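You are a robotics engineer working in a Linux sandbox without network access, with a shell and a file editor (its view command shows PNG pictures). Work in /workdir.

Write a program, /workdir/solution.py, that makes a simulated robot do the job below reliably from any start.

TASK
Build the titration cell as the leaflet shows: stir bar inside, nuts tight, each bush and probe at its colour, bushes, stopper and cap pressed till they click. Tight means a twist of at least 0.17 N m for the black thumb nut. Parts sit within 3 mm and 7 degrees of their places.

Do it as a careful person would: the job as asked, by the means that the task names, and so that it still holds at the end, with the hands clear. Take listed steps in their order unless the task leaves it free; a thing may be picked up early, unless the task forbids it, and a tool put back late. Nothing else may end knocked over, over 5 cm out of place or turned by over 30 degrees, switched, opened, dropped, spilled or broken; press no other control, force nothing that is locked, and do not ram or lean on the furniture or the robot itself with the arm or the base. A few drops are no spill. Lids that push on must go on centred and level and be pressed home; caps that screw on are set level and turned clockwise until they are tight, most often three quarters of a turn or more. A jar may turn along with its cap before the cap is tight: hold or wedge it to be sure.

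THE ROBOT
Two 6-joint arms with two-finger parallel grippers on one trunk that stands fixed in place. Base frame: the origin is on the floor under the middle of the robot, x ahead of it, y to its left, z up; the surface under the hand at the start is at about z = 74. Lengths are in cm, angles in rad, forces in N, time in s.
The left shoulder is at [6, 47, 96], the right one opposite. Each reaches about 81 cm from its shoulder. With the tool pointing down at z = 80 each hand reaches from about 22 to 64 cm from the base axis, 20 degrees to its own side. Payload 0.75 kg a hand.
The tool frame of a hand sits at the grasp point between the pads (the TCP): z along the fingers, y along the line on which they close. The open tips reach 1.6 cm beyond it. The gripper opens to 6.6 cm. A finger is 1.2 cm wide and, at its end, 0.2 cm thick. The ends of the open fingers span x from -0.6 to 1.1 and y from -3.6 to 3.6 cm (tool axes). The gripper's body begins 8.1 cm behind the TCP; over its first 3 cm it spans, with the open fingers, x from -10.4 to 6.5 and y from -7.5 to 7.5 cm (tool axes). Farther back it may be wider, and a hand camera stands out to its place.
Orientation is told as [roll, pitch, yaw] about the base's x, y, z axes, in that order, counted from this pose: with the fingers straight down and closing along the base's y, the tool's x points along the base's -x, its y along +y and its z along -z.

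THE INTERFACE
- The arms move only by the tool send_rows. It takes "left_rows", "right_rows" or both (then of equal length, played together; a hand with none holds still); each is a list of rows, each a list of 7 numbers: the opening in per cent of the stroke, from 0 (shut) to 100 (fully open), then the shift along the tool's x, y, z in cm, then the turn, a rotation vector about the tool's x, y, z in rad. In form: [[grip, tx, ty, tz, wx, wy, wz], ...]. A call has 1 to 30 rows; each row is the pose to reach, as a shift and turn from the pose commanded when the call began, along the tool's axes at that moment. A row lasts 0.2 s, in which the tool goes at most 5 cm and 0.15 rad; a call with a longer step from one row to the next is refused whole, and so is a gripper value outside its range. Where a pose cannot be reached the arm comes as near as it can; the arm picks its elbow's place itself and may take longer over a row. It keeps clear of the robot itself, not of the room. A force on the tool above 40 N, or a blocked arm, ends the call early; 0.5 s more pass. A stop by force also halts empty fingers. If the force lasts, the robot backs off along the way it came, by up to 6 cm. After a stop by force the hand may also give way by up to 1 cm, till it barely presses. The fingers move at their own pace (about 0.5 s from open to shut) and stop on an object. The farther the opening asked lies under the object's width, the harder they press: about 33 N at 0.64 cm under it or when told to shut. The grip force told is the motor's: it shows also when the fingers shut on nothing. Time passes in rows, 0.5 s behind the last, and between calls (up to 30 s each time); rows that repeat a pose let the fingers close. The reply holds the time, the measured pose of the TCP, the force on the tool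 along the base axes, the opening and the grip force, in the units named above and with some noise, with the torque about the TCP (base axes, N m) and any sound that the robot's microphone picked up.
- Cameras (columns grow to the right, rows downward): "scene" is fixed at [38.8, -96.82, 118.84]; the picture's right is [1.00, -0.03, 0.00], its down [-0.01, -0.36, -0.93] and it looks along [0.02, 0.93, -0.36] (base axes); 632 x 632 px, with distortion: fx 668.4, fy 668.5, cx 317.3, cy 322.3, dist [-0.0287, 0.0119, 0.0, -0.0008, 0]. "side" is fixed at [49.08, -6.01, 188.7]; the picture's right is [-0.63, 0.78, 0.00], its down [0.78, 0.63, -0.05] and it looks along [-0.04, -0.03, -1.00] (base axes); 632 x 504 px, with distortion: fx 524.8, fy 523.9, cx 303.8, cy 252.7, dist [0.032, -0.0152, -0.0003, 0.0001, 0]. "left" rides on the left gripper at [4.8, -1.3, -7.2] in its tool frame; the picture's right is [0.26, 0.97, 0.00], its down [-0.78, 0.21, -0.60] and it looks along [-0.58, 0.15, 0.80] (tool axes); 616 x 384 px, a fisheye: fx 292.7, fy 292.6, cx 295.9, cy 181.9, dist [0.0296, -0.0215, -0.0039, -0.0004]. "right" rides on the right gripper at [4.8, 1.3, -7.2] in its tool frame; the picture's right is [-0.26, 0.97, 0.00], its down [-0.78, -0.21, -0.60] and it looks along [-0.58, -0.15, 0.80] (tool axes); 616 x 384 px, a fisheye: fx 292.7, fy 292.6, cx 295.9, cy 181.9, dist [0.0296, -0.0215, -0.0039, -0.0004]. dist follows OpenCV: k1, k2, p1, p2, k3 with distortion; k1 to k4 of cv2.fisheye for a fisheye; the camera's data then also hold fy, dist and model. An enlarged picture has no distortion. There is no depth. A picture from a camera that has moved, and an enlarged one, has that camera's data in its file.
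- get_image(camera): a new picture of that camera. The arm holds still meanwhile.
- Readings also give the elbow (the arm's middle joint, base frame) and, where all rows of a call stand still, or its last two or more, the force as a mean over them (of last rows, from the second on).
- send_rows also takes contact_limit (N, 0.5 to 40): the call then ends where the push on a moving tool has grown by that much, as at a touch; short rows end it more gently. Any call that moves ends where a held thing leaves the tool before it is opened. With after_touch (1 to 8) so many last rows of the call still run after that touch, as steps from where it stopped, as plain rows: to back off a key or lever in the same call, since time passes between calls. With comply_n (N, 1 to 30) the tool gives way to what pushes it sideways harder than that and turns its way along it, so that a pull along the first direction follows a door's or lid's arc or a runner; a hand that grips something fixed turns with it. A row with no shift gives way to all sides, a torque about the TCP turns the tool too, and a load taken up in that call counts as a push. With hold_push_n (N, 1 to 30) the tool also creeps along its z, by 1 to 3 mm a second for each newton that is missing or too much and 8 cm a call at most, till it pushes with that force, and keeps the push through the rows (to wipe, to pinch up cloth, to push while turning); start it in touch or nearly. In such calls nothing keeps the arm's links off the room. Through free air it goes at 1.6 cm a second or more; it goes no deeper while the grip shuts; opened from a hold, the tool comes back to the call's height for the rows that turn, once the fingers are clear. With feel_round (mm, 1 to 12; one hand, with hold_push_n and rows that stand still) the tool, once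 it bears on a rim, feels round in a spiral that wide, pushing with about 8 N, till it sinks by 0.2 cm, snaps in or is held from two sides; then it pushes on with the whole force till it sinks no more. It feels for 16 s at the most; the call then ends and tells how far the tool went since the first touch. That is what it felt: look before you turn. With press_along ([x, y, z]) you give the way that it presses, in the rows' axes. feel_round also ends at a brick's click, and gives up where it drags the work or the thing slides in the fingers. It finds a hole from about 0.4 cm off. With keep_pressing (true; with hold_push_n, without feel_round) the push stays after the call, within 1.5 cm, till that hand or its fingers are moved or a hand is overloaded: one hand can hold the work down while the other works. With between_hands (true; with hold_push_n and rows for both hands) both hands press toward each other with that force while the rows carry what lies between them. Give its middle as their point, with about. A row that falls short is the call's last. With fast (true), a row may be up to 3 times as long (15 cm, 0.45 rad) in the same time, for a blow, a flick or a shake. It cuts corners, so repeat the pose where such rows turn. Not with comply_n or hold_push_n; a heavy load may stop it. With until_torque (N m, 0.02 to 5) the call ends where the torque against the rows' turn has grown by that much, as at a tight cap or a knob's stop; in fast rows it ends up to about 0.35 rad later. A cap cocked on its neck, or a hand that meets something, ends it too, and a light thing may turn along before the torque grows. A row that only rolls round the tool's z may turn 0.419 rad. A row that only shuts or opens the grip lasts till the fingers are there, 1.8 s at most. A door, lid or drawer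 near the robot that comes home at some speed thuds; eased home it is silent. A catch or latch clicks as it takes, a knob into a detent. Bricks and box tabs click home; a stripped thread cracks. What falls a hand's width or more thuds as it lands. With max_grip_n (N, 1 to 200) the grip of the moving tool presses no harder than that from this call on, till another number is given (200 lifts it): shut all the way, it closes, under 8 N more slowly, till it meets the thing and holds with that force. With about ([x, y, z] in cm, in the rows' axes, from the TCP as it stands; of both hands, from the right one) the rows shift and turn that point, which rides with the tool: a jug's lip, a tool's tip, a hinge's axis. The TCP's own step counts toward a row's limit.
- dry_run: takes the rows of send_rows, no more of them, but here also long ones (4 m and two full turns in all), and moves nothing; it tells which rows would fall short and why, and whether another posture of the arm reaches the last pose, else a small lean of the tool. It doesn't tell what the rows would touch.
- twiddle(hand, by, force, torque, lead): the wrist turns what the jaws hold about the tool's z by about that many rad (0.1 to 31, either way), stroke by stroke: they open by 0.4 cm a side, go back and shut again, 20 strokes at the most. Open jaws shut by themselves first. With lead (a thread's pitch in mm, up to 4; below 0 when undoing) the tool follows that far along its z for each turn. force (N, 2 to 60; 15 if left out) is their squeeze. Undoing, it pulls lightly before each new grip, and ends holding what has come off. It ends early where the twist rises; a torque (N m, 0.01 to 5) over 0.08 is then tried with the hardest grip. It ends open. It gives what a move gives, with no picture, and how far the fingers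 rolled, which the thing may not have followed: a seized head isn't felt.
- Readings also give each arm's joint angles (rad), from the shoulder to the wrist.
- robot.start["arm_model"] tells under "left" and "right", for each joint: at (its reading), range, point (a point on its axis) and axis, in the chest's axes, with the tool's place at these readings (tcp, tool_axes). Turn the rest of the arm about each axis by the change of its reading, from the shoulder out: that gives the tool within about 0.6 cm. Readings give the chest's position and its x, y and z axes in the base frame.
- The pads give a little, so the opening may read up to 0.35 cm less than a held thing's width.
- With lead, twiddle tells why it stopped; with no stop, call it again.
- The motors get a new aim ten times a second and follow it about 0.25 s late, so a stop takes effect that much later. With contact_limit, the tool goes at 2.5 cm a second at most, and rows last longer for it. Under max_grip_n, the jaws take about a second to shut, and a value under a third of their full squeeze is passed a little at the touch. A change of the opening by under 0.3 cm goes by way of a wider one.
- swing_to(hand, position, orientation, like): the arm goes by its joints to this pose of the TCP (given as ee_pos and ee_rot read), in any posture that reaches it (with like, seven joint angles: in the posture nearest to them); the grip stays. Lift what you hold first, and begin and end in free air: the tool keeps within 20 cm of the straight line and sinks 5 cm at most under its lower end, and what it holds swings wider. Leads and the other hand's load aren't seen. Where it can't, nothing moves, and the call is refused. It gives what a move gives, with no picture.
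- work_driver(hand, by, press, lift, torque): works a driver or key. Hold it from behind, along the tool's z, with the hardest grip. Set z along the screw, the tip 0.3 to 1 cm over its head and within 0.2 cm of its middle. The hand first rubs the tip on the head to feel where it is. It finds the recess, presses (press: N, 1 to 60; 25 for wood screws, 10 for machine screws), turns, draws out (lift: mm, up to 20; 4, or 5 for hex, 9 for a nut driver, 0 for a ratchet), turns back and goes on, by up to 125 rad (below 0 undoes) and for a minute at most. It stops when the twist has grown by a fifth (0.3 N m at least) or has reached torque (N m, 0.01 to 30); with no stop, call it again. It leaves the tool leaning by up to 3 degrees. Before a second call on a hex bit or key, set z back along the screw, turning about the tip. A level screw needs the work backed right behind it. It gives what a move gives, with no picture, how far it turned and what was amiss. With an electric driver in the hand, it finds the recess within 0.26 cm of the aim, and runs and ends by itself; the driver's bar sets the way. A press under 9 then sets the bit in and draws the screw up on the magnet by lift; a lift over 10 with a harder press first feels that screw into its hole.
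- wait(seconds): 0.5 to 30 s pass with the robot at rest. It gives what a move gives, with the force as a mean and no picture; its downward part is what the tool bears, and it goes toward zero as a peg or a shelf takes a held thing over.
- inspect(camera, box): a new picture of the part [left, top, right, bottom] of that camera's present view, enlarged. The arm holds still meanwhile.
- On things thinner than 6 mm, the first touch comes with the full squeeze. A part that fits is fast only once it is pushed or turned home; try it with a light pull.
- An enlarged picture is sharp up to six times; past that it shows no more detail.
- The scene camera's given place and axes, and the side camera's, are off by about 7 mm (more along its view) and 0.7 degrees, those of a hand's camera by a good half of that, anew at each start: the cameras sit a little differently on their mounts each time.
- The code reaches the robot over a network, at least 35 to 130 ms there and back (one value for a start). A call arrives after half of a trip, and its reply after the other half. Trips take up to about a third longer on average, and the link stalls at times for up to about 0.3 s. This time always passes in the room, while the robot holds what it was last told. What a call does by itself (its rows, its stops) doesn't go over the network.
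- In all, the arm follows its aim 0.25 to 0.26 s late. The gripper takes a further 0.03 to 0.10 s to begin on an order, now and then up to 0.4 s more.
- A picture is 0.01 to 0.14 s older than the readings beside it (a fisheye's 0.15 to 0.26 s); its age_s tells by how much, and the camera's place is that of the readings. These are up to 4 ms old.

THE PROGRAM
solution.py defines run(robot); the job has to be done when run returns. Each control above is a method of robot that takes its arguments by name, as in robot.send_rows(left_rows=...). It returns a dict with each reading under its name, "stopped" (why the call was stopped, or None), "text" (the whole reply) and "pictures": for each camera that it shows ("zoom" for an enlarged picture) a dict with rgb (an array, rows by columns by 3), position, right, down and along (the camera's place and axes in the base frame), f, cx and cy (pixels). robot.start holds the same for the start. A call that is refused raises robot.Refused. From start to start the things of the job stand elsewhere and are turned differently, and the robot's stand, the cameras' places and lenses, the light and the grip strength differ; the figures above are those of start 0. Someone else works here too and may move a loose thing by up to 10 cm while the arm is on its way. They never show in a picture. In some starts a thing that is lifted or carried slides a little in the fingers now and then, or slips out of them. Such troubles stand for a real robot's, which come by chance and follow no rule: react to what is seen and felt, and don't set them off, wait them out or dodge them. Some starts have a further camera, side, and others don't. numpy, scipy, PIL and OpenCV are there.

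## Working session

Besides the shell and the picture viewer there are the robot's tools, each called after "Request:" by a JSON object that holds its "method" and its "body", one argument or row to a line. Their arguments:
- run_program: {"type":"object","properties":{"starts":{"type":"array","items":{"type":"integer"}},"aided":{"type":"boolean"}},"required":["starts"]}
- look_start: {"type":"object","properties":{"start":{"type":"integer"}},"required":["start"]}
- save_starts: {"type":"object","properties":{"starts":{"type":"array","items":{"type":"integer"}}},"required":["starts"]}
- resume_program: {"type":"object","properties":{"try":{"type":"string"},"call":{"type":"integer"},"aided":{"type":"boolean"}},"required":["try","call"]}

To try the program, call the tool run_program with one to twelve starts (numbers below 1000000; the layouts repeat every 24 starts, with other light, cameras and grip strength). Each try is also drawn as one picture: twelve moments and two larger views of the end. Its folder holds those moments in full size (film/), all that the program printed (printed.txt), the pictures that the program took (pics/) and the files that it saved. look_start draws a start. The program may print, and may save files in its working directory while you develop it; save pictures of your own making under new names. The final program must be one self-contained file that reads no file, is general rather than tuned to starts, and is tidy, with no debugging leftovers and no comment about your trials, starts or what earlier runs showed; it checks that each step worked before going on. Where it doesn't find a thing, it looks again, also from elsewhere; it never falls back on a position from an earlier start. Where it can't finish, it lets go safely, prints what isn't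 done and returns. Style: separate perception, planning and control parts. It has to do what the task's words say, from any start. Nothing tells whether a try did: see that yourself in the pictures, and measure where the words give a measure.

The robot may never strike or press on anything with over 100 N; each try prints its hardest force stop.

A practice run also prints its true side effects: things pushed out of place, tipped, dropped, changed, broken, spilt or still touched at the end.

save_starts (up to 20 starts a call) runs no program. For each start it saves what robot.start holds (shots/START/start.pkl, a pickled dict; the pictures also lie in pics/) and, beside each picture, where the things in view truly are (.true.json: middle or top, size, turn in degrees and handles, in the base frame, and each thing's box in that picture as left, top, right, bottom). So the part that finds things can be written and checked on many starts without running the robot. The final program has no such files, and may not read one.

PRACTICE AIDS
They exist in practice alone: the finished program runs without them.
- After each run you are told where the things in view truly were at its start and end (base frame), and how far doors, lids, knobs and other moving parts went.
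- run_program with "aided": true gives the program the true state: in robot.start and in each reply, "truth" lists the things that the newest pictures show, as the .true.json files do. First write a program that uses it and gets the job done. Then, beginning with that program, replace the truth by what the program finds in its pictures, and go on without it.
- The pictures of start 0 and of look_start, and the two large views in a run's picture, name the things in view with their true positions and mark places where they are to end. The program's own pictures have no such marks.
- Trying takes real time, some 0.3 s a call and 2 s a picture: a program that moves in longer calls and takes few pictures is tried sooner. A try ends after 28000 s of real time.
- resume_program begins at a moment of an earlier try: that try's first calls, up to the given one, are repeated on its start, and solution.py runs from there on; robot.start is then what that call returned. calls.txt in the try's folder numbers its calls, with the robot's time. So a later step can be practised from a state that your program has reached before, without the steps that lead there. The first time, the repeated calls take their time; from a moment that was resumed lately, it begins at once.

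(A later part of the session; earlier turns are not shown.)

```bash
cd /workdir; cat src/e_perception.py
```

```text
# ======================================================================================
# Perception: calibrating the arms, finding the things and gauging what is held
# ======================================================================================

SEEN, SURE = 0.6, 0.8   # shares of a thing's edges that must show for it to count as found
MAP_PITCH = 0.4


class World:
    """The things on the table; a pose of None means that a thing has not been found."""

    def __init__(self):
        self.cell = Body("cell", CELL)
        self.steps = parts_list(self.cell)
        self.parts = [part for step in self.steps for part in step]
        self.fixtures = []
        self.ground = None      # a solid over that part of the table which is known to be there

    @property
    def bodies(self):
        return [body for body in (self.cell, *self.parts, *self.fixtures) if body.pose is not None]


class Calibration:
    """Learns how the joints and hand cameras truly sit, from pictures of the fingers and cell."""

    OFFSET_SPREAD = np.array([0.015, 0.015, 0.015, 0.04, 0.04, 0.04])
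    JOINT_NOISE = np.array([0.002, 0.002, 0.003, 0.006, 0.006, 0.006])
    MOUNT_SPREAD = spread(0.45, 0.006)
    CELL_FREEDOM = [0, 1, 5]

    def __init__(self, arms, cell):
        self.arms, self.cell = arms, cell
        self.samples = {}
        self.mounts = {arm: (arm.mount, np.diag(self.MOUNT_SPREAD) ** 2) for arm in arms}

    def fit_mount(self, arm, views):
        """Fits the open fingers to the median of the pictures, in which the background fades."""
        view = views[0].at(arm.told_mount)
        view.rgb = np.percentile([v.rgb for v in views], 60, axis=0).astype(np.uint8)
        view.blurs, view.rig, view.others = {}, [], []
        fingers = Body("fingers", finger_shape(STROKE), Pose())
        camera = Unknown(view, self.MOUNT_SPREAD)
        shifts = grid(*[span(1.2, 0.12)] * 3, [0], [0], [0])
        view.pose = view.pose.nudged(-best_move([view], [fingers], [], shifts, ORIGIN, 0.12)[0])
        fit([view], [fingers], [], [camera], 0.2)
        if support([view], fingers, []) > SEEN:
            arm.mount = view.pose
            self.mounts[arm] = view.pose, 4 * camera.covariance

    def add(self, view, angle):
        """Locates a camera, which may be turned by an angle, by the cell in its picture."""
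        located = placed(view).at(view.pose)
        if len(Edges(located, self.cell, [])) < 120:
            return
        aim_camera(located, [self.cell], [], angle)
        camera = Unknown(located, spread(2.0, 0.06))
        for reach in (1.0, 0.4):
            fit([located], [self.cell], [], [camera], reach)
        if support([located], self.cell, [], 100) > SEEN:
            self.samples[view] = self.cell.pose.inverse() @ located.pose, 4 * camera.covariance
            self.solve()

    def solve(self):
        count = 12 * len(self.arms) + len(self.CELL_FREEDOM)
        for _ in range(4):
            blocks = [self.sample_rows(view, count) for view in self.samples]
            blocks += [self.prior_rows(arm, count) for arm in self.arms]
            blocks.append((0.1 * np.eye(count)[-3:], np.zeros(3)))
            step = np.linalg.lstsq(*(np.concatenate(column) for column in zip(*blocks)), rcond=None)[0]
            for arm, change in zip(self.arms, step[:-3].reshape(-1, 12)):
                arm.offsets, arm.mount = arm.offsets + change[:6], arm.mount.nudged(change[6:])
            self.cell.pose = self.cell.pose.nudged(np.eye(6)[:, self.CELL_FREEDOM] @ step[-3:])

    def sample_rows(self, view, count):
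        arm, (relative, covariance) = view.arm, self.samples[view]
        q = view.reading + arm.offsets
        expected, measured = arm.camera_at(view.reading), self.cell.pose @ relative
        jacobian = arm.linkage.jacobian(q, expected.p)
        rows, first = np.zeros((6, count)), 12 * self.arms.index(arm)
        rows[:, first:first + 12] = np.c_[jacobian, np.kron(np.eye(2), arm.linkage.tool(q).R)]
        rows[:, -3:] = -lever(measured.p - self.cell.pose.p)[:, self.CELL_FREEDOM]
        root = whitener(covariance + (jacobian * self.JOINT_NOISE ** 2) @ jacobian.T)
        miss = root @ expected.twist_to(measured)
        root = root / np.sqrt(1 + miss @ miss / 25)
        return root @ rows, root @ expected.twist_to(measured)

    def prior_rows(self, arm, count):
        mount, covariance = self.mounts[arm]
        root = np.diag(np.r_[1 / self.OFFSET_SPREAD, np.zeros(6)])
        root[6:, 6:] = whitener(covariance)
        rows = np.eye(count)[12 * self.arms.index(arm):][:12]
        return root @ rows, root @ np.r_[-arm.offsets, arm.mount.twist_to(mount)]

    def learn(self, arm, views):
        self.fit_mount(arm, views)
        for view in views * 2:
            if view not in self.samples:
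                self.add(view, 0.04 if self.count(arm) > 1 else 0.13)

    def count(self, arm):
        return sum(view.arm is arm for view in self.samples)


def placed(view):
    """Puts a hand camera's view, and the fingers in it, where the calibration now has them."""
    view.pose = view.arm.camera_at(view.reading)
    view.rig = [fingers.at(view.arm.mount.inverse()) for fingers in view.rig]
    return view


def whitener(covariance):
    return np.linalg.inv(np.linalg.cholesky(covariance))


class ColourMap:
    """A level sheet over the table: at each point, the share of the views that see a colour."""

    def __init__(self, views, covers, middle, half, height):
        self.axes = [middle[k] + span(half[k], MAP_PITCH) for k in (0, 1)]
        size = [len(axis) for axis in self.axes]
        points = at_height(grid(*self.axes), TABLE + height)
        seen, votes = np.zeros(len(points)), {}
        for view in views:
            weight = np.minimum(view.scale(points), 12.0) ** 2 * view.shows(points, covers)
            columns, rows = view.project(points[weight > 0]).round().astype(int).T
            seen += weight
            for colour, mask in view.masks.items():
                votes.setdefault(colour, np.zeros(len(points)))[weight > 0] += \
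                    weight[weight > 0] * mask[rows, columns]
        self.shares = {colour: (vote / (seen + 15.0)).reshape(size) for colour, vote in votes.items()}

    def patches(self, colour, footprint, yaws, most):
        """Where, and how turned, patches of a colour with this outline lie: (merit, place, yaw)."""
        half = int(np.abs(footprint).max() * 1.42 / MAP_PITCH) + 4
        cells = grid(*[np.arange(-half, half + 1) * MAP_PITCH] * 2)
        planes = ConvexHull(footprint).equations
        merits = []
        for yaw in yaws:
            outside = (cells @ rot_z(yaw)[:2, :2] @ planes[:, :2].T + planes[:, 2]).max(1)
            inner, ring = outside < 0.05, np.abs(outside - 1.0) < 0.6
            kernel = (inner / inner.sum() - ring / ring.sum()).reshape(2 * half + 1, -1)
            merits.append(cv2.filter2D(self.shares[colour], -1, kernel))
        merit, turn = np.max(merits, 0), np.argmax(merits, 0)
        peaks = np.argwhere((merit >= cv2.dilate(merit, np.ones((9, 9)))) & (merit > 0.08))
        found = [(merit[i, j], np.array([self.axes[0][i], self.axes[1][j], TABLE]), yaws[turn[i, j]])
                 for i, j in peaks]
        return sorted(found, key=lambda patch: -patch[0])[:most]


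class Sight:
    """Takes pictures and keeps the world up to date with them."""

    def __init__(self, robot, arms, world):
        self.robot, self.arms, self.world = robot, arms, world
        self.calibration = Calibration(arms, world.cell)
        self.lenses = {arm: View(robot.start["pictures"][arm.side]) for arm in arms}

    def take(self, arm):
        return self.hand_view(arm, self.robot.get_image(camera=arm.side)["pictures"][arm.side])

    def zoom(self, arm, point, radius):
        """An enlarged picture of what lies within a radius of a point, or else a plain one."""
        lens = self.lenses[arm].at(arm.camera)
        half = np.clip(radius * lens.scale(point), 32, lens.size[1] / 2 - 1)
        if not lens.contains(lens.project(point)):
            return self.take(arm)
        middle = np.clip(lens.project(point), half, lens.size - 1 - half)
        box = [int(round(edge)) for edge in (*(middle - half), *(middle + half))]
        return self.hand_view(arm, self.robot.inspect(camera=arm.side, box=box)["pictures"]["zoom"])

    def hand_view(self, arm, picture):
        view = View(picture)
        view.arm, view.reading, view.pose = arm, arm.reading, arm.camera
        view.rig = [arm.bodies()[0].at(arm.mount.inverse())]
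        view.others = arm.other.bodies()
        return view

    def find_cell(self, view, tilt):
        """The support and pose of what looks most like the cell; the camera may be off by tilt."""
        def guess(seen, pose, half):
            shifts = grid(span(half, 0.5), span(half, 0.5), [0], [0], [0], span(0.3, 0.15))
            twist, score = best_move([seen], [cell.at(pose)], [], shifts, pose.p, 0.5)
            return score, pose.nudged(twist)

        def refine(pose, farther):
            line = cell.at(pose).middle - view.pose.p
            shift = unit(line * [1, 1, 0]) * farther
            seen = view.at(view.pose.turned(rot_between(line, line + shift), view.pose.p))
            body = cell.at(guess(seen, pose.shifted(shift), 1.5)[1])
            unknowns = [Unknown(body, spread((9.0, 9.0, 1e-3), (1e-4, 1e-4, 0.2))),
                        Unknown(seen, spread(0.7, tilt), prior=view.pose)]
            for reach in (1.0, 0.4):
                fit([seen], [body], [], unknowns, reach)
            return support([seen], body, [], 150), body.pose

        cell = self.world.cell
        guesses = [guess(view, Pose([x, y, TABLE]), 4.0)
                   for x, y in grid(np.arange(34, 75, 8), np.arange(-28, 29, 8))]
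        guesses.sort(key=lambda scored: -scored[0])
        return max((refine(pose, farther) for _, pose in guesses[:5] for farther in (-5, 0, 5)),
                   key=lambda scored: scored[0])

    def match(self, body, guesses, views, turn, covers):
        """Fits a body on the table from the best of some poses; gives its support and pose."""
        middle = body.at(guesses[0])
        top = middle.middle * [1, 1, 0] + UP * (middle.top - 0.5)
        covers = [cover for cover in covers if cover.name != body.name]
        views = sorted(views, key=lambda view: -view.scale(top))
        views = list(itertools.islice((v for v in views if v.shows(top[None], covers)[0]), 4))
        if not views:
            return 0.0, guesses[0]
        twists = grid(span(1.2, 0.2), span(1.2, 0.2), [0], [0], [0], {-turn, 0.0, turn})
        trials = []
        for guess in guesses:
            twist, score = best_move(views, [body.at(guess)], covers, twists, top, 0.2)
            trials.append((score, guess.turned(rot_exp(twist[3:]), top).shifted(twist[:3])))
        body = body.at(max(trials, key=lambda trial: trial[0])[1])
        views = [view.at(view.pose) for view in views]
        unknowns = [Unknown(body, spread((1.0, 1.0, 1e-3), (1e-4, 1e-4, 2 * turn + 1e-4)))]
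        fit(views, [body], covers, unknowns + [Unknown(v, spread(0.1, 1e-4)) for v in views], 0.3)
        return support(views, body, covers, 30), body.pose

    def candidates(self, part, rest, sheet):
        """What may be a part in one of its ways to rest: (merit, poses, slack in yaw, covers)."""
        kind = part.kind
        resting = kind.rests[rest].shifted(-kind.rests[rest](kind.mark) * [1, 1, 0])
        height = {"racked": RACK_TOP + 0.7, "upright": 1.0}.get(rest, 0.6)
        corners = resting(kind.shape.hull.corners)[:, :2]
        if kind is LID:
            yaws, headings, slack = np.arange(36) * np.pi / 18, [0.0, np.pi], 0.08
        elif kind is BAR:
            yaws, headings, slack = np.arange(12) * np.pi / 12, [0.0], 0.2
        else:
            corners, yaws = circle(kind.width / 2, 12), [0.0]
            headings, slack = [0.0], 0.35 * (kind.sides > 0)
            if rest == "lying":
                headings, slack = np.arange(8) * np.pi / 4, 0.26
        return [(merit, [Pose(at, rot_z(yaw + heading)) @ resting for heading in headings], slack,
                 [Body("socket", SOCKET, Pose(at))] if rest == "racked" else [])
                for merit, at, yaw in sheet(height).patches(kind.colour, corners, yaws, 5)]

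    def search(self, parts, views, middle, half, upset=False):
        """Looks for parts within half of a middle; upset ones may rest in any way."""
        world = self.world
        sheet = lru_cache(lambda height: ColourMap(views, world.bodies, middle, half, height))
        for part in parts:
            found = []
            for rest in list(part.kind.rests)[:None if upset else 1]:
                for merit, guesses, slack, covers in self.candidates(part, rest, sheet):
                    mark = guesses[0](part.kind.mark)[None]
                    free = all(body.gaps(mark, 1.0)[0] > 0.0 for body in world.bodies)
                    if free and all(share < SURE or merit > 0.7 * best for share, best, _ in found):
                        share, pose = self.match(part, guesses, views, slack, world.bodies + covers)
                        found += [(share, merit, pose)] * (share > SEEN)
            if found:
                part.pose = max(found, key=lambda f: f[0] + 0.3 * f[1])[2]

    def survey(self, views):
        """Finds the parts not yet found, and what else stands among them."""
        world = self.world
        middle, half = world.cell.pose.p + [-5.0, -3.0, 0.0], (21.0, 42.0)
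        missing = [part for part in world.parts if part.pose is None]
        probes = [part for part in world.parts if "racked" in part.kind.rests]
        self.search([part for part in missing if part in probes], views, middle, half)
        racked = [probe.pose.p[:2] for probe in probes if probe.pose is not None]
        world.fixtures = [rack_around(racked)] if racked else []
        missing.sort(key=lambda part: -part.kind.shape.hull.radius)
        self.search([part for part in missing if part not in probes], views, middle, half)
        block = Body("block", BLOCK)
        sheet = ColourMap(views, world.bodies, middle, half, 2.2)
        for _, at, yaw in sheet.patches("white", rectangle(2.0, 2.0), np.arange(6) * np.pi / 12, 3):
            share, block.pose = self.match(block, [Pose(at, rot_z(yaw))], views, 0.12, world.bodies)
            if share > SEEN:
                world.fixtures.append(block)
                break
        corners = np.vstack([body.pose(body.shape.hull.corners) for body in world.bodies])
        world.ground = slab(outline(corners[:, :2]), 0.0, 2 * TABLE)

    def spot(self, part, view):
        """Locates a loose part from close by; False if it is no longer where it was."""
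        covers = [body for body in self.world.bodies if body is not part]
        turn = 0.1 if part.kind.sides or part.pose.tilt > 0.5 else 0.0
        share, pose = self.match(part, [part.pose], [view], turn, covers)
        if share > SEEN:
            body, tilt = part.at(pose), 0.015 if "racked" in part.kind.rests else 1e-4
            fit([view], [body], covers, [Unknown(body, spread((0.5, 0.5, 0.02), (tilt, tilt, turn + 1e-4)))], 0.1)
            part.pose = body.pose
        debug("spot", part.name, share, [view], [part], covers)
        return share > SEEN

    def landmarks(self, part):
        """The things by which the cameras are located when a part is brought to its seat."""
        cell = self.world.cell
        fitted = [other for other in self.world.parts if other.fitted and other.kind is not BAR]
        return [body for body in [cell] * (part.host is cell) + fitted if body is not part]

    def locate(self, view, landmarks, covers):
        """Moves a view's pose to where the landmarks match; gives it as an unknown."""
        camera = Unknown(view, spread(0.2, 0.008))
        if sum(len(Edges(view, body, covers)) for body in landmarks) < 40:
            return camera
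        shifts = grid(span(0.6, 0.1), span(0.6, 0.1), span(0.4, 0.4)) @ view.pose.R.T
        twist, _ = best_move([view], landmarks, covers, np.c_[shifts, 0 * shifts], ORIGIN, 0.1)
        view.pose = view.pose.nudged(-twist)
        fit([view], landmarks, covers, [camera], 0.15)
        return camera

    def look_at_seat(self, arm, part, pose):
        """Enlarged pictures of a part at a pose over its seat, from its own arm and the other."""
        corners = np.vstack([pose(part.shape.hull.corners), part.home(part.shape.hull.corners[:1])])
        middle = (corners.min(0) + corners.max(0)) / 2
        radius = max(4.5, np.linalg.norm(corners - middle, axis=1).max() + 1.5)
        return [self.zoom(eye, middle, radius) for eye in (arm, arm.other)]

    def gauge(self, arm, part):
        """Measures where a part, held or not, and an arm are to the part's seat; False if that fails."""
        held = arm.load is part
        body = part.at(arm.tool @ arm.hold if held else part.pose)
        own, _ = views = self.look_at_seat(arm, part, body.pose)
        landmarks = self.landmarks(part)
        covers = [other for other in self.world.bodies if other is not part] + [body]
        cameras = [self.locate(view, landmarks, covers) for view in views]
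        unknown, ties = Unknown(body, spread(0.5, 0.05)), []
        if held:
            expected = arm.mount.inverse() @ arm.hold
            body.pose, unknown = own.pose @ expected, Unknown(body, spread(9.0, 1.0))
            ties = [(cameras[0], unknown, expected, spread(0.3, 0.06), np.eye(3))]
        for size in (0.8, 0.2):
            shifts = grid(*[span(size, size / 5)] * 3, [0], [0], [0])
            body.pose = body.pose.nudged(best_move(views, [body], covers, shifts, ORIGIN, size / 5)[0])
        for reach in (0.3, 0.08):
            fit(views, [body, *landmarks], covers, [*cameras, unknown], reach, ties)
        shares = [support(views, body, covers), joint_support(views, landmarks, covers)]
        debug("gauge", part.name, shares, views, [body, *landmarks], covers)
        if min(shares) < 0.45:
            return False
        arm.bias, part.pose = own.pose @ arm.camera_at(own.reading).inverse(), body.pose
        if held:
            arm.hold = arm.tool.inverse() @ body.pose
        return True


def joint_support(views, bodies, covers):
    return float(np.mean(np.concatenate([Edges(view, body, covers).hits() for view in views for body in bodies] + [[0]])))


def rack_around(places):
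    middle, size, degrees = cv2.minAreaRect(np.array(places, np.float32))
    shape = Shape(solids=[slab(rectangle(size[0] / 2 + 2.0, size[1] / 2 + 2.0), 0.0, RACK_TOP)])
    return Body("rack", shape, Pose([*middle, TABLE], rot_z(np.radians(degrees))))
```

```bash
cd /workdir; cat src/f_planning.py src/g_control.py
```

```text
# ======================================================================================
# Planning: where to look from, how to hold a part and which way to carry it
# ======================================================================================

TRAVEL_GAP = 2.5
HOVER = 3.5                 # how far over a part on the table the hand waits
PICK_PLAY, RELEASE_PLAY = 1.8, 0.8      # how much wider than a part the fingers open
LEG_COST = 4.0
PAD = np.array([FINGERTIP[0], 0.0, 0.75])
SPINS = rot_z(np.arange(24) * np.pi / 12)


def clearance(moving, fixed, most):
    """The least gap between two lists of bodies, or of the first above the table."""
    gaps = [body.bottom - TABLE for body in moving]
    return min(most, *gaps, *(a.gap_to(b, most) for a in moving for b in fixed))


def excess(value, limit):
    return np.maximum(value - limit, 0.0)


def pinch(lean, heading, at, floor):
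    """The tool pose with the pads over a point and the fingertips just at a floor."""
    R = leaning(lean, heading)
    lowest = (at_height(FINGER_TIP, FINGERTIP[2]) @ R[2]).min()
    return Pose([*(at - R @ PAD)[:2], floor - lowest], R)


@lru_cache(maxsize=None)
def grasps(kind):
    """Tool poses in a part's frame; spinning them about its axis gives all the ways to hold it."""
    leans, (low, high) = np.radians([0, 10, 20, 28, 35, 42, 48, 54, 62, 70]), kind.band
    floors = [] if kind is BAR else np.arange(low, max(high - 1.2, low + 0.1), 0.7)
    found = [pinch(lean, 0.0, ORIGIN, floor) for lean in leans for floor in floors]
    if "lying" in kind.rests:
        rest = kind.rests["lying"]
        found += [rest.inverse() @ pinch(lean, heading, rest(kind.mark), 0.15)
                  for lean in leans[:7] for heading in (0.0, np.pi)]
    if "overturned" in kind.rests:
        floor = kind.length - high + 0.3
        found += [kind.rests["overturned"].inverse() @ pinch(lean, 0.0, ORIGIN, floor)
                  for lean in leans[2:8]]
    return found


def strain(q):
    """How ill postures suit fine work: near a limit, stretched, or with the wrist in line."""
    bend = q[..., 2] - ELBOW_STRAIGHT
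    cost = ((excess(0.75, bend) / 0.35) ** 2 + 3.0 * excess(0.35, np.abs(q[..., 4]))
            + 0.2 * q[..., 3] ** 2 + 0.1 * q[..., 5] ** 2)
    feasible = (bend > 0.3) & ((q > JOINT_LOW + 0.12) & (q < JOINT_HIGH - 0.12)).all(-1)
    return np.where(feasible, cost, np.inf)


class Place:
    """A pose of a part, with the cost of each way to hold it there: by arm, grasp and spin.

    The part comes or goes straight up by rise. Costs grow as ways are checked for room.
    """

    def __init__(self, planner, part, pose, rise, play, extra=0.0):
        self.planner, self.part, self.pose, self.rise, self.play = planner, part, pose, rise, play
        ways = grasps(part.kind)
        self.R = pose.R @ SPINS @ np.array([way.R for way in ways])[:, None]
        self.p = pose(np.einsum("sij,gj->gsi", SPINS, [way.p for way in ways]))
        self.cost = np.full((len(planner.arms), *self.p.shape[:2]), np.inf)
        self.checked = set()
        level = (np.abs(self.R[..., 2, 1]) < 0.1) & (self.R[..., 2, 2] < -0.25)
        p, R = self.p[level], self.R[level]
        hand = planner.hand_cost(p, R) + extra
        for cost, arm in zip(self.cost, planner.arms):
            low = arm.linkage.solve(p, R)
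            cost[level] = hand + (strain(low) + strain(arm.linkage.solve(p + UP * rise, R, low))) / 2

    def tool(self, way):
        return Pose(self.p[way[1:]], self.R[way[1:]])

    def check(self, way):
        """Adds what the things nearby cost a way; True if that had been done before."""
        if way in self.checked:
            return True
        self.checked.add(way)
        arm, part = self.planner.arms[way[0]], self.part
        fixed = self.planner.obstacles(arm, part, idle=True)
        for height in (0.0, 0.35, self.rise / 2, self.rise):
            tool = self.tool(way).raised(height)
            fingers, *rest = arm.linkage.bodies(arm.linkage.solve(tool.p, tool.R),
                                                part.kind.width + self.play, arm.side)
            near, far = clearance([fingers], fixed, 0.5), clearance(rest, [*fixed, part.at(self.pose)], 2.5)
            if near < 0.05 or far < 0.6:
                self.cost[way] = np.inf
                return False
            if height == 0.35:
                self.cost[way] += 4.0 * (0.5 - near) + 0.6 * (2.5 - far) - 0.2
        return False


class Leg:
    """The cheapest way to carry a part from one place to another in one hold."""

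    def __init__(self, start, end):
        self.start, self.end = start, end
        sides = start.part.kind.sides or len(SPINS)
        a, b = (place.cost.reshape(*place.cost.shape[:2], sides, -1) for place in (start, end))
        total = a.min(2) + b.min(2)
        arm, grasp, turn = map(int, np.unravel_index(total.argmin(), total.shape))
        self.ways = [(arm, grasp, int(side[arm, grasp, :, turn].argmin()) * total.shape[2] + turn)
                     for side in (a, b)]
        self.cost, self.arm = total[arm, grasp, turn] + LEG_COST, start.planner.arms[arm]

    def check(self):
        return self.start.check(self.ways[0]) and self.end.check(self.ways[1])

    @property
    def pick(self):
        return self.start.tool(self.ways[0])

    @property
    def drop(self):
        return self.end.tool(self.ways[1])


def cheapest(routes):
    """The legs of the cheapest of some routes, each a list of places; empty if none is open."""
    heap = [(0.0, k) for k in range(len(routes))]
    while heap:
        known, k = heapq.heappop(heap)
        legs = [Leg(a, b) for a, b in zip(routes[k], routes[k][1:])]
        cost = sum(leg.cost for leg in legs)
        if cost < np.inf:
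            if cost <= known + 1e-9 and all(leg.check() for leg in legs):
                return legs
            heapq.heappush(heap, (cost, k))
    return []


class Planner:
    """Chooses postures and ways for the arms from what is known of the world."""

    def __init__(self, arms, world):
        self.arms, self.world = arms, world

    def viewing(self, arm, target, distance, slant, lean, swerve=0.0):
        """Joint angles from which the camera sees a target, slanting from straight down."""
        heading = bearing(target - arm.linkage.shoulder) + swerve
        R = leaning(lean, heading)
        eye = target - distance * leaning(slant, heading)[:, 2]
        tool = arm.linkage.within_reach(Pose(eye - R @ arm.mount.p, R))
        return arm.linkage.solve(tool.p, tool.R)

    def watching(self, arm):
        """The posture in which an idle arm looks on."""
        return self.viewing(arm, self.world.cell.pose.p + UP * 12.0, 35.0, 1.15, 0.95)

    def tour(self, arm):
        """Postures from which to see the cell from all round, and the arm's half of the table."""
        cell, side = self.world.cell.pose.p, np.sign(arm.linkage.shoulder[1])
        near = [(34, 0.8, 0.5, 0.0), (27, 0.55, 0.25, 0.55), (27, 0.95, 0.7, 0.55),
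                (24, 0.95, 0.7, 0.0), (27, 0.95, 0.7, -0.55), (27, 0.55, 0.25, -0.55)]
        far = [(6, 27), (-12, 31), (-12, 12)]
        return ([self.viewing(arm, cell + UP * 6.0, distance, slant, lean, swerve * side)
                 for distance, slant, lean, swerve in near]
                + [self.viewing(arm, cell + [x, y * side, 0], 33.0, 0.35, 0.1) for x, y in far])

    def round_trip(self, arm, place):
        """Postures from which to see what lies around a place on the table."""
        return [self.viewing(arm, place, distance, slant, slant - 0.3, swerve)
                for distance, slant, swerve in ((30, 0.3, 0.0), (29, 0.6, 0.6), (29, 0.6, -0.6))]

    def obstacles(self, arm, load=None, idle=False):
        """What an arm must keep clear of; with idle, the other arm is taken to be looking on."""
        other = arm.other
        bodies = other.linkage.bodies(self.watching(other), STROKE, other.side) if idle else other.bodies()
        return [body for body in (*self.world.bodies, *bodies, BENCH) if body is not load]

    def hand_cost(self, p, R):
        """What tool poses cost for their lean, for lying low and for nearing the leaflet."""
        corners = p[:, None] + np.einsum("nij,cj->nci", R, PALM.hull.corners)
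        height = corners[..., 2] - TABLE
        limit = np.maximum(self.world.cell.pose.p[0] + 12.0, p[:, :1] + 1.0)
        behind = (corners[..., 0] - 0.3 * height - limit).max(1)
        cost = (1.5 * (np.arccos(-R[:, 2, 2]) - 0.5) ** 2 + 0.3 * excess(3.0, height.min(1))
                + excess(behind, 0.0))
        return np.where((height.min(1) > 0.6) & (behind < 3.0), cost, np.inf)

    def goals(self, part):
        """The places that count as a part's own: for the bar, any low over the vessel's floor."""
        if part.kind is not BAR:
            return [Place(self, part, part.home, part.kind.entry + 1.2, RELEASE_PLAY)]
        goals = []
        for yaw, slope, fall in grid(np.arange(12) * np.pi / 6, (0.0, 0.5), (0.3, 1.1, 1.9, 2.7)):
            pose = Pose(part.home.p, rot_z(yaw) @ rot_y(np.pi / 2 + slope)) @ Pose(-BAR.mark)
            pose = pose.raised(part.home.p[2] + fall - part.at(pose).bottom)
            for ahead in (-1.2, 1.2):
                goals.append(Place(self, part, pose.shifted(rot_z(yaw)[:, 0] * ahead),
                                   POST_TOP - VESSEL_FLOOR, RELEASE_PLAY, 0.8 * fall + slope))
        return goals

    def relays(self, part, rests):
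        """Free places on the table where a part may be set down and taken anew, by spot."""
        kind, ground = part.kind, self.world.ground
        others = np.vstack([body.pose(body.shape.skin[::4]) for body in self.world.bodies
                            if body is not part]) * [1, 1, 0] + UP * (TABLE + 0.5)
        room, spots = (1.5 if kind is LID else 3.5), []
        for at in [part.pose.p[:2], *(ground.middle[:2] + grid(span(20, 5), span(45, 5)))]:
            near = others[np.linalg.norm(others[:, :2] - at, axis=1) < kind.shape.hull.radius * 2 + room]
            poses = [Pose([*at, TABLE], rot_z(yaw + part.pose.yaw)) @ kind.rests[rest] for rest in rests
                     for yaw in np.arange(12 if kind.sides == 1 or rest == "lying" else 1) * np.pi / 6]
            spots.append([Place(self, part, pose, HOVER, PICK_PLAY) for pose in poses
                          if ground.distance(pose(kind.shape.hull.corners)).max() < 1.0
                          and kind.shape.hull.distance(pose.inverse()(near)).min(initial=room) >= room])
        return spots

    def route(self, part, barred=()):
        """The legs by which a part gets to its own place; barred lists picks that have failed."""
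        kind = part.kind
        racked = "racked" in kind.rests and part.pose.tilt < 0.5
        start = Place(self, part, part.pose, kind.entry + 0.8 if racked else HOVER, PICK_PLAY)
        for tool in barred:
            start.cost[:, (start.R * tool.R).sum((-1, -2)) > 2.85] += 2.0
        goals = self.goals(part)
        routes = [[start, goal] for goal in goals]
        legs = cheapest(routes)
        if racked or legs and legs[0].cost < 2 * LEG_COST + 2.0:
            return legs
        goals = sorted(goals, key=lambda goal: goal.cost.min())[:12]
        upright = kind.stands and part.pose.tilt < 2.0
        spots = self.relays(part, ["upright" if upright else "lying"])
        legs = cheapest(routes + [[start, relay, goal] for spot in spots for relay in spot for goal in goals])
        if legs:
            return legs
        spots = self.relays(part, [rest for rest in kind.rests if rest in ("upright", "lying")])
        return cheapest([[start, first, second, goals[0]] for spot in spots
                         for first, second in itertools.permutations(spot, 2)])

    def stroke(self, nut):
        """The arm that can turn a nut farthest in one go, and its tool poses for that, clockwise."""
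        strokes = []
        for arm, lean in itertools.product(self.arms, np.radians(np.arange(5, 56, 5))):
            at, tools = nut.home.p, []
            ahead = bearing(at - arm.linkage.shoulder)
            for sense in (-1, 1):
                tools.reverse()
                q = arm.linkage.solve(at, leaning(lean, ahead))
                for turn in np.arange(sense > 0, 14) * 0.12 * -sense:
                    tool = pinch(lean, ahead - turn, at, at[2] + NUT.band[0])
                    before, q = q, arm.linkage.solve(tool.p + UP * 0.6, tool.R, q)
                    if (strain(q) + self.hand_cost(tool.p[None], tool.R[None])[0] > 2.0
                            or abs(q[4]) < 0.25 or turn and np.abs(q - before).max() > 0.3):
                        break
                    tools.append(tool)
            strokes.append((len(tools) * np.cos(lean), arm, tools[::-1]))
        return max(strokes, key=lambda stroke: stroke[0])[1:]

    def swings(self, arm, goal):
        """Pairs of postures over the arm's own and over a goal, with a clear swing between."""
        def moving(q):
            bodies = arm.linkage.bodies(q, max(arm.width, arm.opening), arm.side)
            return bodies + ([arm.load.at(bodies[0].pose @ arm.hold)] if arm.load else [])

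        def lifted(q, level):
            height = max(0.0, TABLE + level - min(body.bottom for body in moving(q)))
            tool = arm.linkage.within_reach(arm.linkage.tool(q).raised(height))
            return arm.linkage.solve(tool.p, tool.R, q) if height else q

        fixed = self.obstacles(arm, arm.load)
        for level in (4.0, 7.0, 10.0, 13.0, 15.5, 18.0, 20.5, 24.0, 30.0):
            a, b = lifted(arm.q, level), lifted(goal, level)
            way = np.linspace(a, b, int(np.abs(b - a) @ [25, 25, 15, 5, 5, 3]) + 3)
            if level == 30.0 or all(clearance(moving(q), fixed, TRAVEL_GAP) >= TRAVEL_GAP for q in way):
                yield a, b
# ======================================================================================
# Control: moving an arm with soft, sticking joints
# ======================================================================================

# How far a joint's aim leads its angle while that falls and while it rises: a fixed part
# in rad, and a part for each N m of the arm's weight on the joint.
LEAD_FALLING = np.array([[-0.7, -2.8, -8.2, -4.8, -6.4, -5.0], [0, -4.6, -2.5, -19, 0, 0]]) * 1e-3
LEAD_RISING = np.array([[0.7, -2.0, 12.6, 4.8, 6.7, 5.0], [0, -0.5, -3.4, -19, -14, 0]]) * 1e-3
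STIFFNESS = np.array([43.0, 250.0, 230.0, 20.0, 50.0, 10.0])     # N m per rad
LANDING_NOISE = np.array([1.5, 2.5, 3.0, 2.5, 2.5, 2.5]) * 1e-3
LEAST_STEP = 4e-4


class Trouble(Exception):
    """Something went wrong that the step at hand cannot mend by itself."""


class Arm:
    """One arm. reading and aim are the robot's joint angles, q the true ones."""

    def __init__(self, robot, side):
        start = robot.start
        self.robot, self.side = robot, side
        self.signs = np.array([-1, 1, 1, -1, 1, -1]) if side == "left" else np.ones(6)
        self.linkage = Linkage(np.add(start["chest position"], start["arm_model"][side]["point"][1]))
        self.offsets, self.bias = np.zeros(6), Pose()
        self.trim = np.zeros((2, 6))
        self.other, self.load, self.hold = None, None, None
        self.note(start)
        self.aim, self.opening = self.reading, STROKE
        self.told_mount = self.linkage.tool(self.reading).inverse() @ View(start["pictures"][side]).told
        self.mount = self.told_mount

    def note(self, reply):
        def told(name):
            return np.array(reply[f"{self.side}_{name}"], float)

        tool = Pose(told("ee_pos"), Rotation.from_euler("xyz", told("ee_rot")).as_matrix() @ HAND_DOWN)
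        angles = np.delete(told("joint angles"), 2) * self.signs
        self.reading = self.linkage.approach(angles, tool, ORIGIN, spread(0.01, 1e-3), 1e-3)
        self.width, self.force = float(told("gripper_width")), told("ft_force")
        self.torque, self.text = told("wrist_torque"), reply["text"]

    @property
    def q(self):
        return self.reading + self.offsets

    @property
    def tool(self):
        return self.bias @ self.linkage.tool(self.q)

    @property
    def camera(self):
        return self.tool @ self.mount

    def camera_at(self, reading):
        return self.linkage.tool(reading + self.offsets) @ self.mount

    def bodies(self):
        return [body.at(self.bias @ body.pose)
                for body in self.linkage.bodies(self.q, self.width, self.side)]

    def leads(self, q):
        """How far the aims lead the joints while these fall and while they rise."""
        load = np.array([np.ones(6), self.linkage.weight_torques(q)])
        return (np.array([LEAD_FALLING, LEAD_RISING]) * load).sum(1) + self.trim

    def aim_for(self, q, step):
        """The aim that brings each joint to q by a step, or leaves it at rest."""
        falling, rising = self.leads(q)
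        share = (1 + np.sign(step) * (np.abs(step) > LEAST_STEP)) / 2
        return q - self.offsets + falling + share * (rising - falling)

    def send(self, aims, **options):
        """Plays joint aims as rows; False if the robot cut them short."""
        rows, last = [], self.aim
        for aim in aims:
            twist = self.linkage.tool(last).twist_to(self.linkage.tool(aim))
            count = int(max(np.linalg.norm(twist[:3]) / 4.0, np.linalg.norm(twist[3:]) / 0.145)) + 1
            rows += list(np.linspace(last, aim, count + 1)[1:])
            last = aim
        for first in range(0, len(rows), 30):
            origin = self.linkage.tool(self.aim).inverse()
            steps = [origin @ self.linkage.tool(aim) for aim in rows[first:first + 30]]
            grip = 100 * self.opening / STROKE
            table = [[float(value) for value in (grip, *step.p, *rot_log(step.R))] for step in steps]
            reply = self.robot.send_rows(**{f"{self.side}_rows": table}, **options)
            self.note(reply)
            self.aim = self.reading if reply["stopped"] else rows[first:first + 30][-1]
            if reply["stopped"]:
                if not options:
                    raise Trouble(reply["stopped"])
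                return False
        return True

    def track(self, path, **options):
        """Follows true joint angles and comes to rest at the last."""
        aims = [self.aim_for(q, q - before) for before, q in zip([self.q, *path], path)]
        return self.send(aims + aims[-1:], **options)

    def swing(self, q):
        """Goes to true joint angles through free air; False if the robot will not."""
        aim = self.aim_for(q, q - self.q)
        tool = self.linkage.tool(aim)
        try:
            reply = self.robot.swing_to(
                hand=self.side, position=tool.p.tolist(),
                orientation=Rotation.from_matrix(tool.R @ HAND_DOWN).as_euler("xyz").tolist(),
                like=np.insert(aim * self.signs, 2, 0.0).tolist())
        except self.robot.Refused:
            return False
        self.note(reply)
        self.aim, self.bias = self.reading if reply["stopped"] else aim, Pose()
        if reply["stopped"]:
            raise Trouble(reply["stopped"])
        return True

    def line_to(self, goal, pace, q=None):
        """Joint angles along a straight line to a tool pose, pace cm apart."""
        goal, path = self.bias.inverse() @ goal, [self.q if q is None else q]
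        start = self.linkage.tool(path[0])
        twist = start.twist_to(goal)
        count = int(max(np.linalg.norm(twist[:3]) / pace, np.linalg.norm(twist[3:]) / 0.135)) + 1
        for share in np.arange(1, count + 1) / count:
            tool = self.linkage.within_reach(start.toward(goal, share))
            path.append(self.linkage.approach(path[-1], tool, ORIGIN, spread(0.005, 0.002), 0.1))
        return path[1:]

    def glide(self, *goals, pace=2.0, **options):
        path = []
        for goal in goals:
            path += self.line_to(goal, pace, path[-1] if path else None)
        return self.track(path, **options)

    def rest(self):
        """Takes all strain off the joints."""
        self.track([self.q])

    def step_to(self, goal, point, tolerance):
        """The step of those joints that bring a point of the tool surest to its goal.

        Each joint that moves lands a little off, so the others are better left at rest.
        """
        at = self.tool @ Pose(point)
        miss = at.twist_to(goal @ Pose(point)) / tolerance
        jacobian = self.linkage.jacobian(self.q, self.bias.inverse()(at.p)) / tolerance[:, None]
        best = (np.inf, None)
        for moving in grid(*[(0, 1)] * 6)[1:]:
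            columns = jacobian * moving
            step = np.linalg.solve(columns.T @ columns + np.eye(6) / 0.1 ** 2, columns.T @ miss)
            risk = ((columns @ step - miss) ** 2).sum() + ((columns * LANDING_NOISE) ** 2).sum()
            best = min(best, (risk, step), key=lambda option: option[0])
        return best[1], np.linalg.norm(miss)

    def settle(self, goal, point, tolerance, tries=5):
        """Trims the tool, in free air, till a point of it is within a tolerance of its goal."""
        for _ in range(tries):
            step, miss = self.step_to(goal, point, np.array(tolerance))
            debug("settle", miss, (self.tool @ Pose(point)).twist_to(goal @ Pose(point)), step)
            if miss < 1.0:
                return True
            start, target = self.q, self.q + step
            self.track([target])
            for sense, trim in zip((-1, 1), self.trim):
                trim += 0.5 * np.clip(target - self.q, -0.008, 0.008) * (sense * step > LEAST_STEP)
        return False

    def push(self, q, force, point):
        """Holds a posture and bears with a force, in N, on a point of the tool."""
        jacobian = self.linkage.jacobian(q, self.linkage.tool(q)(point))
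        torques = jacobian[:3].T @ force / 100
        return self.aim_for(q, np.sign(torques)) + torques / STIFFNESS

    def open_to(self, width, **options):
        self.opening = float(np.clip(width, 0.0, STROKE))
        return self.send([self.aim], **options)
```

```bash
cd /workdir; cat src/h_job.py hook.py mk.py x/nut.py ed.py cat.py
```

```text
# ======================================================================================
# The job
# ======================================================================================


class Job:
    def __init__(self, robot):
        self.robot = robot
        self.arms = [Arm(robot, "left"), Arm(robot, "right")]
        self.arms[0].other, self.arms[1].other = self.arms[::-1]
        self.world = World()
        self.sight = Sight(robot, self.arms, self.world)
        self.planner = Planner(self.arms, self.world)

    # Getting about

    def travel(self, arm, goal):
        """Takes an arm, over all that stands in its way, to a posture in free air."""
        for rise, over in self.planner.swings(arm, goal):
            if np.abs(rise - arm.q).max() > 0.01:
                arm.glide(arm.bias @ arm.linkage.tool(rise))
            if arm.swing(over):
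                arm.glide(arm.linkage.tool(goal))
                return
        raise Trouble(f"the {arm.side} arm finds no way")

    def stand_by(self, arm):
        watching = self.planner.watching(arm)
        if np.linalg.norm(arm.tool.p - arm.linkage.tool(watching).p) > 2.0:
            arm.opening = STROKE
            self.travel(arm, watching)

    def reach(self, arm, tool):
        """Takes an arm to a tool pose, once the other one looks on."""
        self.stand_by(arm.other)
        self.travel(arm, arm.linkage.solve(tool.p, tool.R))

    # Looking

    def explore(self):
        sight = self.sight
        share, self.world.cell.pose = sight.find_cell(View(self.robot.start["pictures"]["scene"]), 0.012)
        views = []
        self.stand_by(self.arms[1])
        for arm in self.arms:
            own = []
            for posture in self.planner.tour(arm):
                self.travel(arm, posture)
                own.append(sight.take(arm))
            self.stand_by(arm)
            sight.calibration.learn(arm, own)
            views += own
        debug("explored", views)
        sight.survey([placed(view) for view in views])

    def find(self, part):
        """Looks for a part near where it last was, and then all over the table."""
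        places = [self.world.cell.pose.p + at for at in ([-12, 22, 0], [3, 22, 0], [-15, -3, 0], [-12, -27, 0], [5, -27, 0])]
        if part.last_seen is not None:
            places.sort(key=lambda place: flat_distance(place, part.last_seen))
            places.insert(0, part.last_seen * [1, 1, 0] + UP * TABLE)
        for place in places:
            arm = min(self.arms, key=lambda arm: flat_distance(arm.linkage.shoulder, place))
            self.stand_by(arm.other)
            arm.opening, views = STROKE, []
            for posture in self.planner.round_trip(arm, place):
                self.travel(arm, posture)
                views.append(self.sight.take(arm))
            self.sight.search([part], views, place, (16.0, 16.0), upset=True)
            if part.pose is not None:
                return
        raise Trouble(f"the {part.name} is nowhere to be seen")

    # Handling

    def pick(self, part, leg):
        arm, width = leg.arm, part.kind.width
        hold = leg.pick.inverse() @ part.pose
        arm.opening = width + PICK_PLAY
        self.reach(arm, leg.pick.raised(HOVER))
        if not self.sight.spot(part, self.sight.zoom(arm, part.middle, part.shape.hull.radius + 2.0)):
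            part.lose(part.middle)
            raise Trouble(f"the {part.name} is not where it was")
        tool = part.pose @ hold.inverse()
        arm.glide(tool.raised(HOVER - 1.0), tool)
        arm.settle(tool, PAD, spread((0.13, 0.13, 0.15), 0.03))
        arm.open_to(0.0)
        debug("grip", arm.width, hold.twist_to(arm.tool.inverse() @ part.pose))
        if abs(arm.width + 0.1 - width) > 0.4:
            raise Trouble(f"the fingers missed the {part.name}")
        hold = arm.tool.inverse() @ part.pose
        arm.load, arm.hold = part, hold.shifted(-hold(part.kind.mark) * [0, 1, 0])
        arm.glide(arm.tool.raised(leg.start.rise))

    def release(self, arm, rise):
        part, arm.load = arm.load, None
        part.pose = arm.tool @ arm.hold
        arm.rest()
        arm.open_to(part.kind.width + RELEASE_PLAY)
        arm.glide(arm.tool.raised(rise))

    def set_down(self, arm, place):
        part, tool = arm.load, place.pose @ arm.hold.inverse()
        self.reach(arm, tool.raised(place.rise))
        arm.glide(tool.raised(0.0 if part.kind is BAR and place.pose.p[2] > TABLE + 2 else -0.2), pace=1.0)
        self.release(arm, place.rise)
        part.pose = place.pose

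    def over_seat(self, arm, height):
        """The tool pose that holds the load a height over its seat."""
        home = arm.load.home_for(arm.tool @ arm.hold)
        return home.shifted(home.axis * height) @ arm.hold.inverse()

    def height(self, arm):
        """How far the load is over its seat."""
        return arm.load.home.inverse()((arm.tool @ arm.hold).p)[2]

    def enter(self, arm):
        """Starts the load into its seat; the shoulder alone takes it over the last of the way."""
        kind, tip = arm.load.kind, arm.hold.p
        mouth = arm.line_to(self.over_seat(arm, kind.entry), 9.0)[-1]
        lift = np.eye(6)[1] / arm.linkage.jacobian(mouth, arm.linkage.tool(mouth)(tip))[2, 1]
        poise = arm.bias @ arm.linkage.tool(mouth + 0.4 * lift)
        arm.glide(poise)
        arm.settle(poise, tip, spread((0.06, 0.06, 0.25), (0.02, 0.02, 0.008 if kind is LID else 0.1)), 6)
        down = arm.q - lift * (self.height(arm) - kind.entry + 0.2)
        arm.track([(arm.q + down) / 2, down])
        debug("enter", self, arm)
        arm.glide(self.over_seat(arm, kind.entry - 0.8), pace=0.3)
        debug("enter", self, arm)
        return self.height(arm) < kind.entry - 0.35

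    def fetch(self, part):
        """Gets a part into a hand that can take it to its own place; gives that hand's leg."""
        while True:
            if part.pose is None:
                self.find(part)
            legs = self.planner.route(part)
            if not legs:
                raise Trouble(f"there is no way to bring the {part.name} to its place")
            self.pick(part, legs[0])
            if len(legs) == 1:
                return legs[0]
            self.set_down(legs[0].arm, legs[0].end)
# ---- development hook ----
import pickle as _pk, io as _io, time as _time, traceback as _tb, base64 as _b64, zlib as _zl, os as _os
np.set_printoptions(precision=2,suppress=True,linewidth=200)
class Proxy:
    def __init__(s,robot,n=0):
        s.robot,s.n,s.start,s.Refused,s.log,s.truth,s.job=robot,n,robot.start,robot.Refused,[],{},None
        s.keep(robot.start)
    def keep(s,r):
        t=r.get('truth') or []
        if isinstance(t,dict): t=t.get('things',t)
        if t: s.last_truth=t
    def __getattr__(s,name):
        f=getattr(s.robot,name)
        def call(**kw):
            t0=_time.time()
            try: r=f(**kw)
            except s.Refused as e:
                print('REFUSED',name,str(e)[:200]);s.log.append(dict(n=s.n,name=name,refused=str(e)));raise
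            s.n+=1;s.keep(r)
            fr=_tb.extract_stack()[-6:-1]
            s.log.append(dict(n=s.n,name=name,kw=kw,r={k:v for k,v in r.items() if k!='pictures'},dt=_time.time()-t0,where=[x.name for x in fr],
                 before={a.side:(a.aim,a.reading,a.offsets,a.bias.p,a.bias.R) for a in s.job.arms} if s.job else None))
            if r.get('stopped'): print('  STOP',s.n,name,str(r['stopped'])[:150])
            extra=[l for l in r['text'].split('\n') if l and not l.startswith(('left_','right_','time','chest')) and name not in('get_image','inspect')]
            if extra and any(w in ' '.join(extra).lower() for w in ('sound','click','thud','crack','hear','short','left the')): print('  TEXT',s.n,' | '.join(extra)[:260])
            return r
        return call
def _named():
    d={}
    for k,v in globals().items():
        if isinstance(v,(type,Kind,Shape)) and getattr(v,'__module__',None) in (Pose.__module__,): d[k]=v
        if k in('BUSHES','PROBES'): d.update({f'{k}.{c}':x for c,x in v.items()})
    d.update({k+'.shape':v.shape for k,v in list(d.items()) if isinstance(v,Kind)})
    d['BENCH']=BENCH
    d.update({f'F.{w/10}':finger_shape(round(w/10,1)) for w in range(0,68)})
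    return d
def dumps(obj):
    ids={id(v):k for k,v in _named().items()}
    class P(_pk.Pickler):
        def persistent_id(s,o):
            if isinstance(o,Proxy): return 'ROBOT'
            return ids.get(id(o))
    b=_io.BytesIO();P(b,4).dump(obj);return b.getvalue()
def loads(b,robot=None):
    d=_named();d['ROBOT']=robot
    class U(_pk.Unpickler):
        def persistent_load(s,k): return d[k]
    return U(_io.BytesIO(b)).load()
def _view_state(v):
    d={k:x for k,x in v.__dict__.items() if k not in('masks','blurs')};d['blurs']={}
    if not KEEP_RGB[0]: d['rgb']=None
    return d
KEEP_RGB=[True];View.__getstate__=_view_state
def save(name,obj,rgb=True):
    KEEP_RGB[0]=rgb;open(name,'wb').write(_zl.compress(dumps(obj),1));KEEP_RGB[0]=True
def load(name,robot=None): return loads(_zl.decompress(open(name,'rb').read()),robot)
def snap(job,tag=''):
    save(f'state_{job.robot.n:04d}.bin',job,rgb=False);print(f'[{job.robot.n}] t={_time.time()-T0:.0f} cpu={_time.process_time():.0f}',tag)
T0=_time.time()
def run(robot):
    if RESUME:
        px=Proxy(robot,RESUME[1]);job=load(globals().get('STATE') or f'/workdir/runs/{RESUME[0]}/state_{RESUME[1]:04d}.bin',px)
    else:
        px=Proxy(robot);job=Job(px)
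    px.job=job
    for o in (job,job.sight,*job.arms): o.robot=px
    try: main(job)
    except Exception: print(_tb.format_exc()[-1500:])
    finally: _pk.dump(px.log,open('log.pkl','wb'))
VERBOSE=set(); SHOTS=[0]
def debug(tag,*a):
    if tag in('spot','gauge','check'):
        name,share,views,bodies,covers=a;SHOTS[0]+=1;ims=[]
        print(f'  {tag}#{SHOTS[0]}',name,np.round(share,2))
        if PICS:
            for v in views:
                im=np.ascontiguousarray(v.rgb).copy()
                for b in bodies:
                    e=Edges(v,b,covers)
                    for p,w in zip(e.pixels,e.hits() if len(e) else []): cv2.circle(im,(int(round(p[0]*16)),int(round(p[1]*16))),12,(0,255,0) if w else (255,0,255),-1,cv2.LINE_AA,4)
                ims.append(np.pad(im[::-1,::-1],((0,616-im.shape[0]),(0,0),(0,0))))
            cv2.imwrite(f'dbg_{SHOTS[0]:03d}.jpg',np.hstack(ims)[:,:,::-1],[1,92])
    elif tag=='explored': GLOBAL['views']=a[0]
    elif tag=='enter' and tag in VERBOSE: st(*a,'  enter')
    elif tag in VERBOSE: print('  ',tag,*[np.array2string(np.array(x)*(1e3 if tag=='settle' and k==2 else 1),precision=3 if k<2 else 0,suppress_small=True) for k,x in enumerate(a)])
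PICS=True
GLOBAL={}
def st(job,arm,tag=''): print(tag,'h %.2f'%job.height(arm),(arm.tool@arm.hold).twist_to(arm.load.home_for(arm.tool@arm.hold))[[0,1,3,4,5]]*[1,1,57,57,57],'F',arm.force,'T',arm.torque,'w',arm.width)
def upgrade(job):
    job.views=None;job.sight.calibration=None
    for a,b in zip(job.arms,job.arms[::-1]):
        a.other=b
        for k,v in dict(trim=np.zeros((2,6)),load=None,hold=None).items(): a.__dict__.setdefault(k,v)
    for p in job.world.parts: p.__dict__.setdefault('last_seen',None)
    return {p.name:p for p in job.world.parts}
import sys,glob
src='\n\n'.join(open(f).read() for f in sorted(glob.glob('/workdir/src/*.py')))
if len(sys.argv)>1:
    src+='\n\n'+open('/workdir/hook.py').read()+'\n'+open(sys.argv[1]).read()+'\nRESUME=%r\n'%((sys.argv[2],int(sys.argv[3])) if len(sys.argv)>2 else None,)
compile(src,'solution.py','exec');open('/workdir/solution.py','w').write(src)
STATE='/workdir/v/009_start2.bin'
VERBOSE={'enter','grip'}
def main(job):
    P=upgrade(job);lid=P['lid'];leg=job.fetch(lid);arm=leg.arm
    job.reach(arm,(leg.end.pose@arm.hold.inverse()).raised(leg.end.rise-0.4))
    job.sight.gauge(arm,lid)
    if not job.enter(arm): return
    arm.glide(job.over_seat(arm,-0.3),pace=0.5)
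    job.release(arm,2.5);job.sight.gauge(arm,lid);lid.fitted=True;print(lid.home.twist_to(lid.pose))
    nut=P['right thumb nut'];nut.pose,P['left thumb nut'].pose=P['left thumb nut'].pose,nut.pose;nut=P['left thumb nut'];leg=job.fetch(nut);arm=leg.arm
    job.reach(arm,(leg.end.pose@arm.hold.inverse()).raised(leg.end.rise-0.4))
    job.sight.gauge(arm,nut);st(job,arm)
    job.enter(arm)
    job.release(arm,2.5)
    arm,T=job.planner.stroke(nut);arc=0.12*(len(T)-1);m=len(T)//2
    job.reach(arm,T[m].raised(3));job.sight.gauge(arm,nut);h=nut.home.inverse()(nut.pose.p)[2];print('h',h)
    arm.opening=3.5;arm.glide(*[t.raised(h) for t in T[m::-1]])
    for k in range(40):
        arm.open_to(0,max_grip_n=12);w=arm.width
        y=arm.tool.R
        ok=arm.glide(*[t.raised(h) for t in T[1:]],until_torque=0.12)
        turn=-rot_log(arm.tool.R@y.T)[2];h-=0.1*turn/6.283
        print(k,ok,'h %.2f turn %.2f'%(h,turn),'Tz %.2f'%(arm.torque@arm.tool.axis),w,arm.width)
        arm.open_to(3.5)
        at=int(round(turn/0.12))
        if not ok and h<0.1: break
        arm.glide(*[t.raised(h) for t in T[max(at-1,0)::-1]])
    arm.glide(*[t.raised(0) for t in (T[at:m-2:-1] if at>m-1 else T[at:m])])
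    snap(job)
    arm.open_to(0,max_grip_n=200);arm.open_to(0);t0=arm.tool;print('Tz',arm.torque@arm.tool.axis)
    for k in range(1,40):
        arm.glide(t0.turned(rot_z(-0.015*k),nut.home.p))
        print(k,'turn %.3f'%-rot_log(arm.tool.R@t0.R.T)[2],'Tz %.2f'%(arm.torque@arm.tool.axis/-arm.tool.axis[2]),arm.torque,arm.force,arm.width)
def sub(f,a,b,n=1):
    f=f if '/' in f or f.endswith('.py') else __import__('glob').glob(f'/workdir/src/{f}_*.py')[0]
    s=open(f).read();assert s.count(a)>=1,(f,a);open(f,'w').write(s.replace(a,b) if n==0 else s.replace(a,b,n))
import sys,cv2,numpy as np
run=sys.argv[1];s=float(sys.argv[2])
ims=[cv2.imread(f'/workdir/runs/{run}/dbg_{int(k):03d}.jpg') for k in sys.argv[3:]]
W=max(i.shape[1] for i in ims)
im=np.vstack([np.pad(i,((0,0),(0,W-i.shape[1]),(0,0))) for i in ims])
cv2.imwrite('/workdir/v/a.png',cv2.resize(im,None,fx=s,fy=s,interpolation=cv2.INTER_AREA))
```

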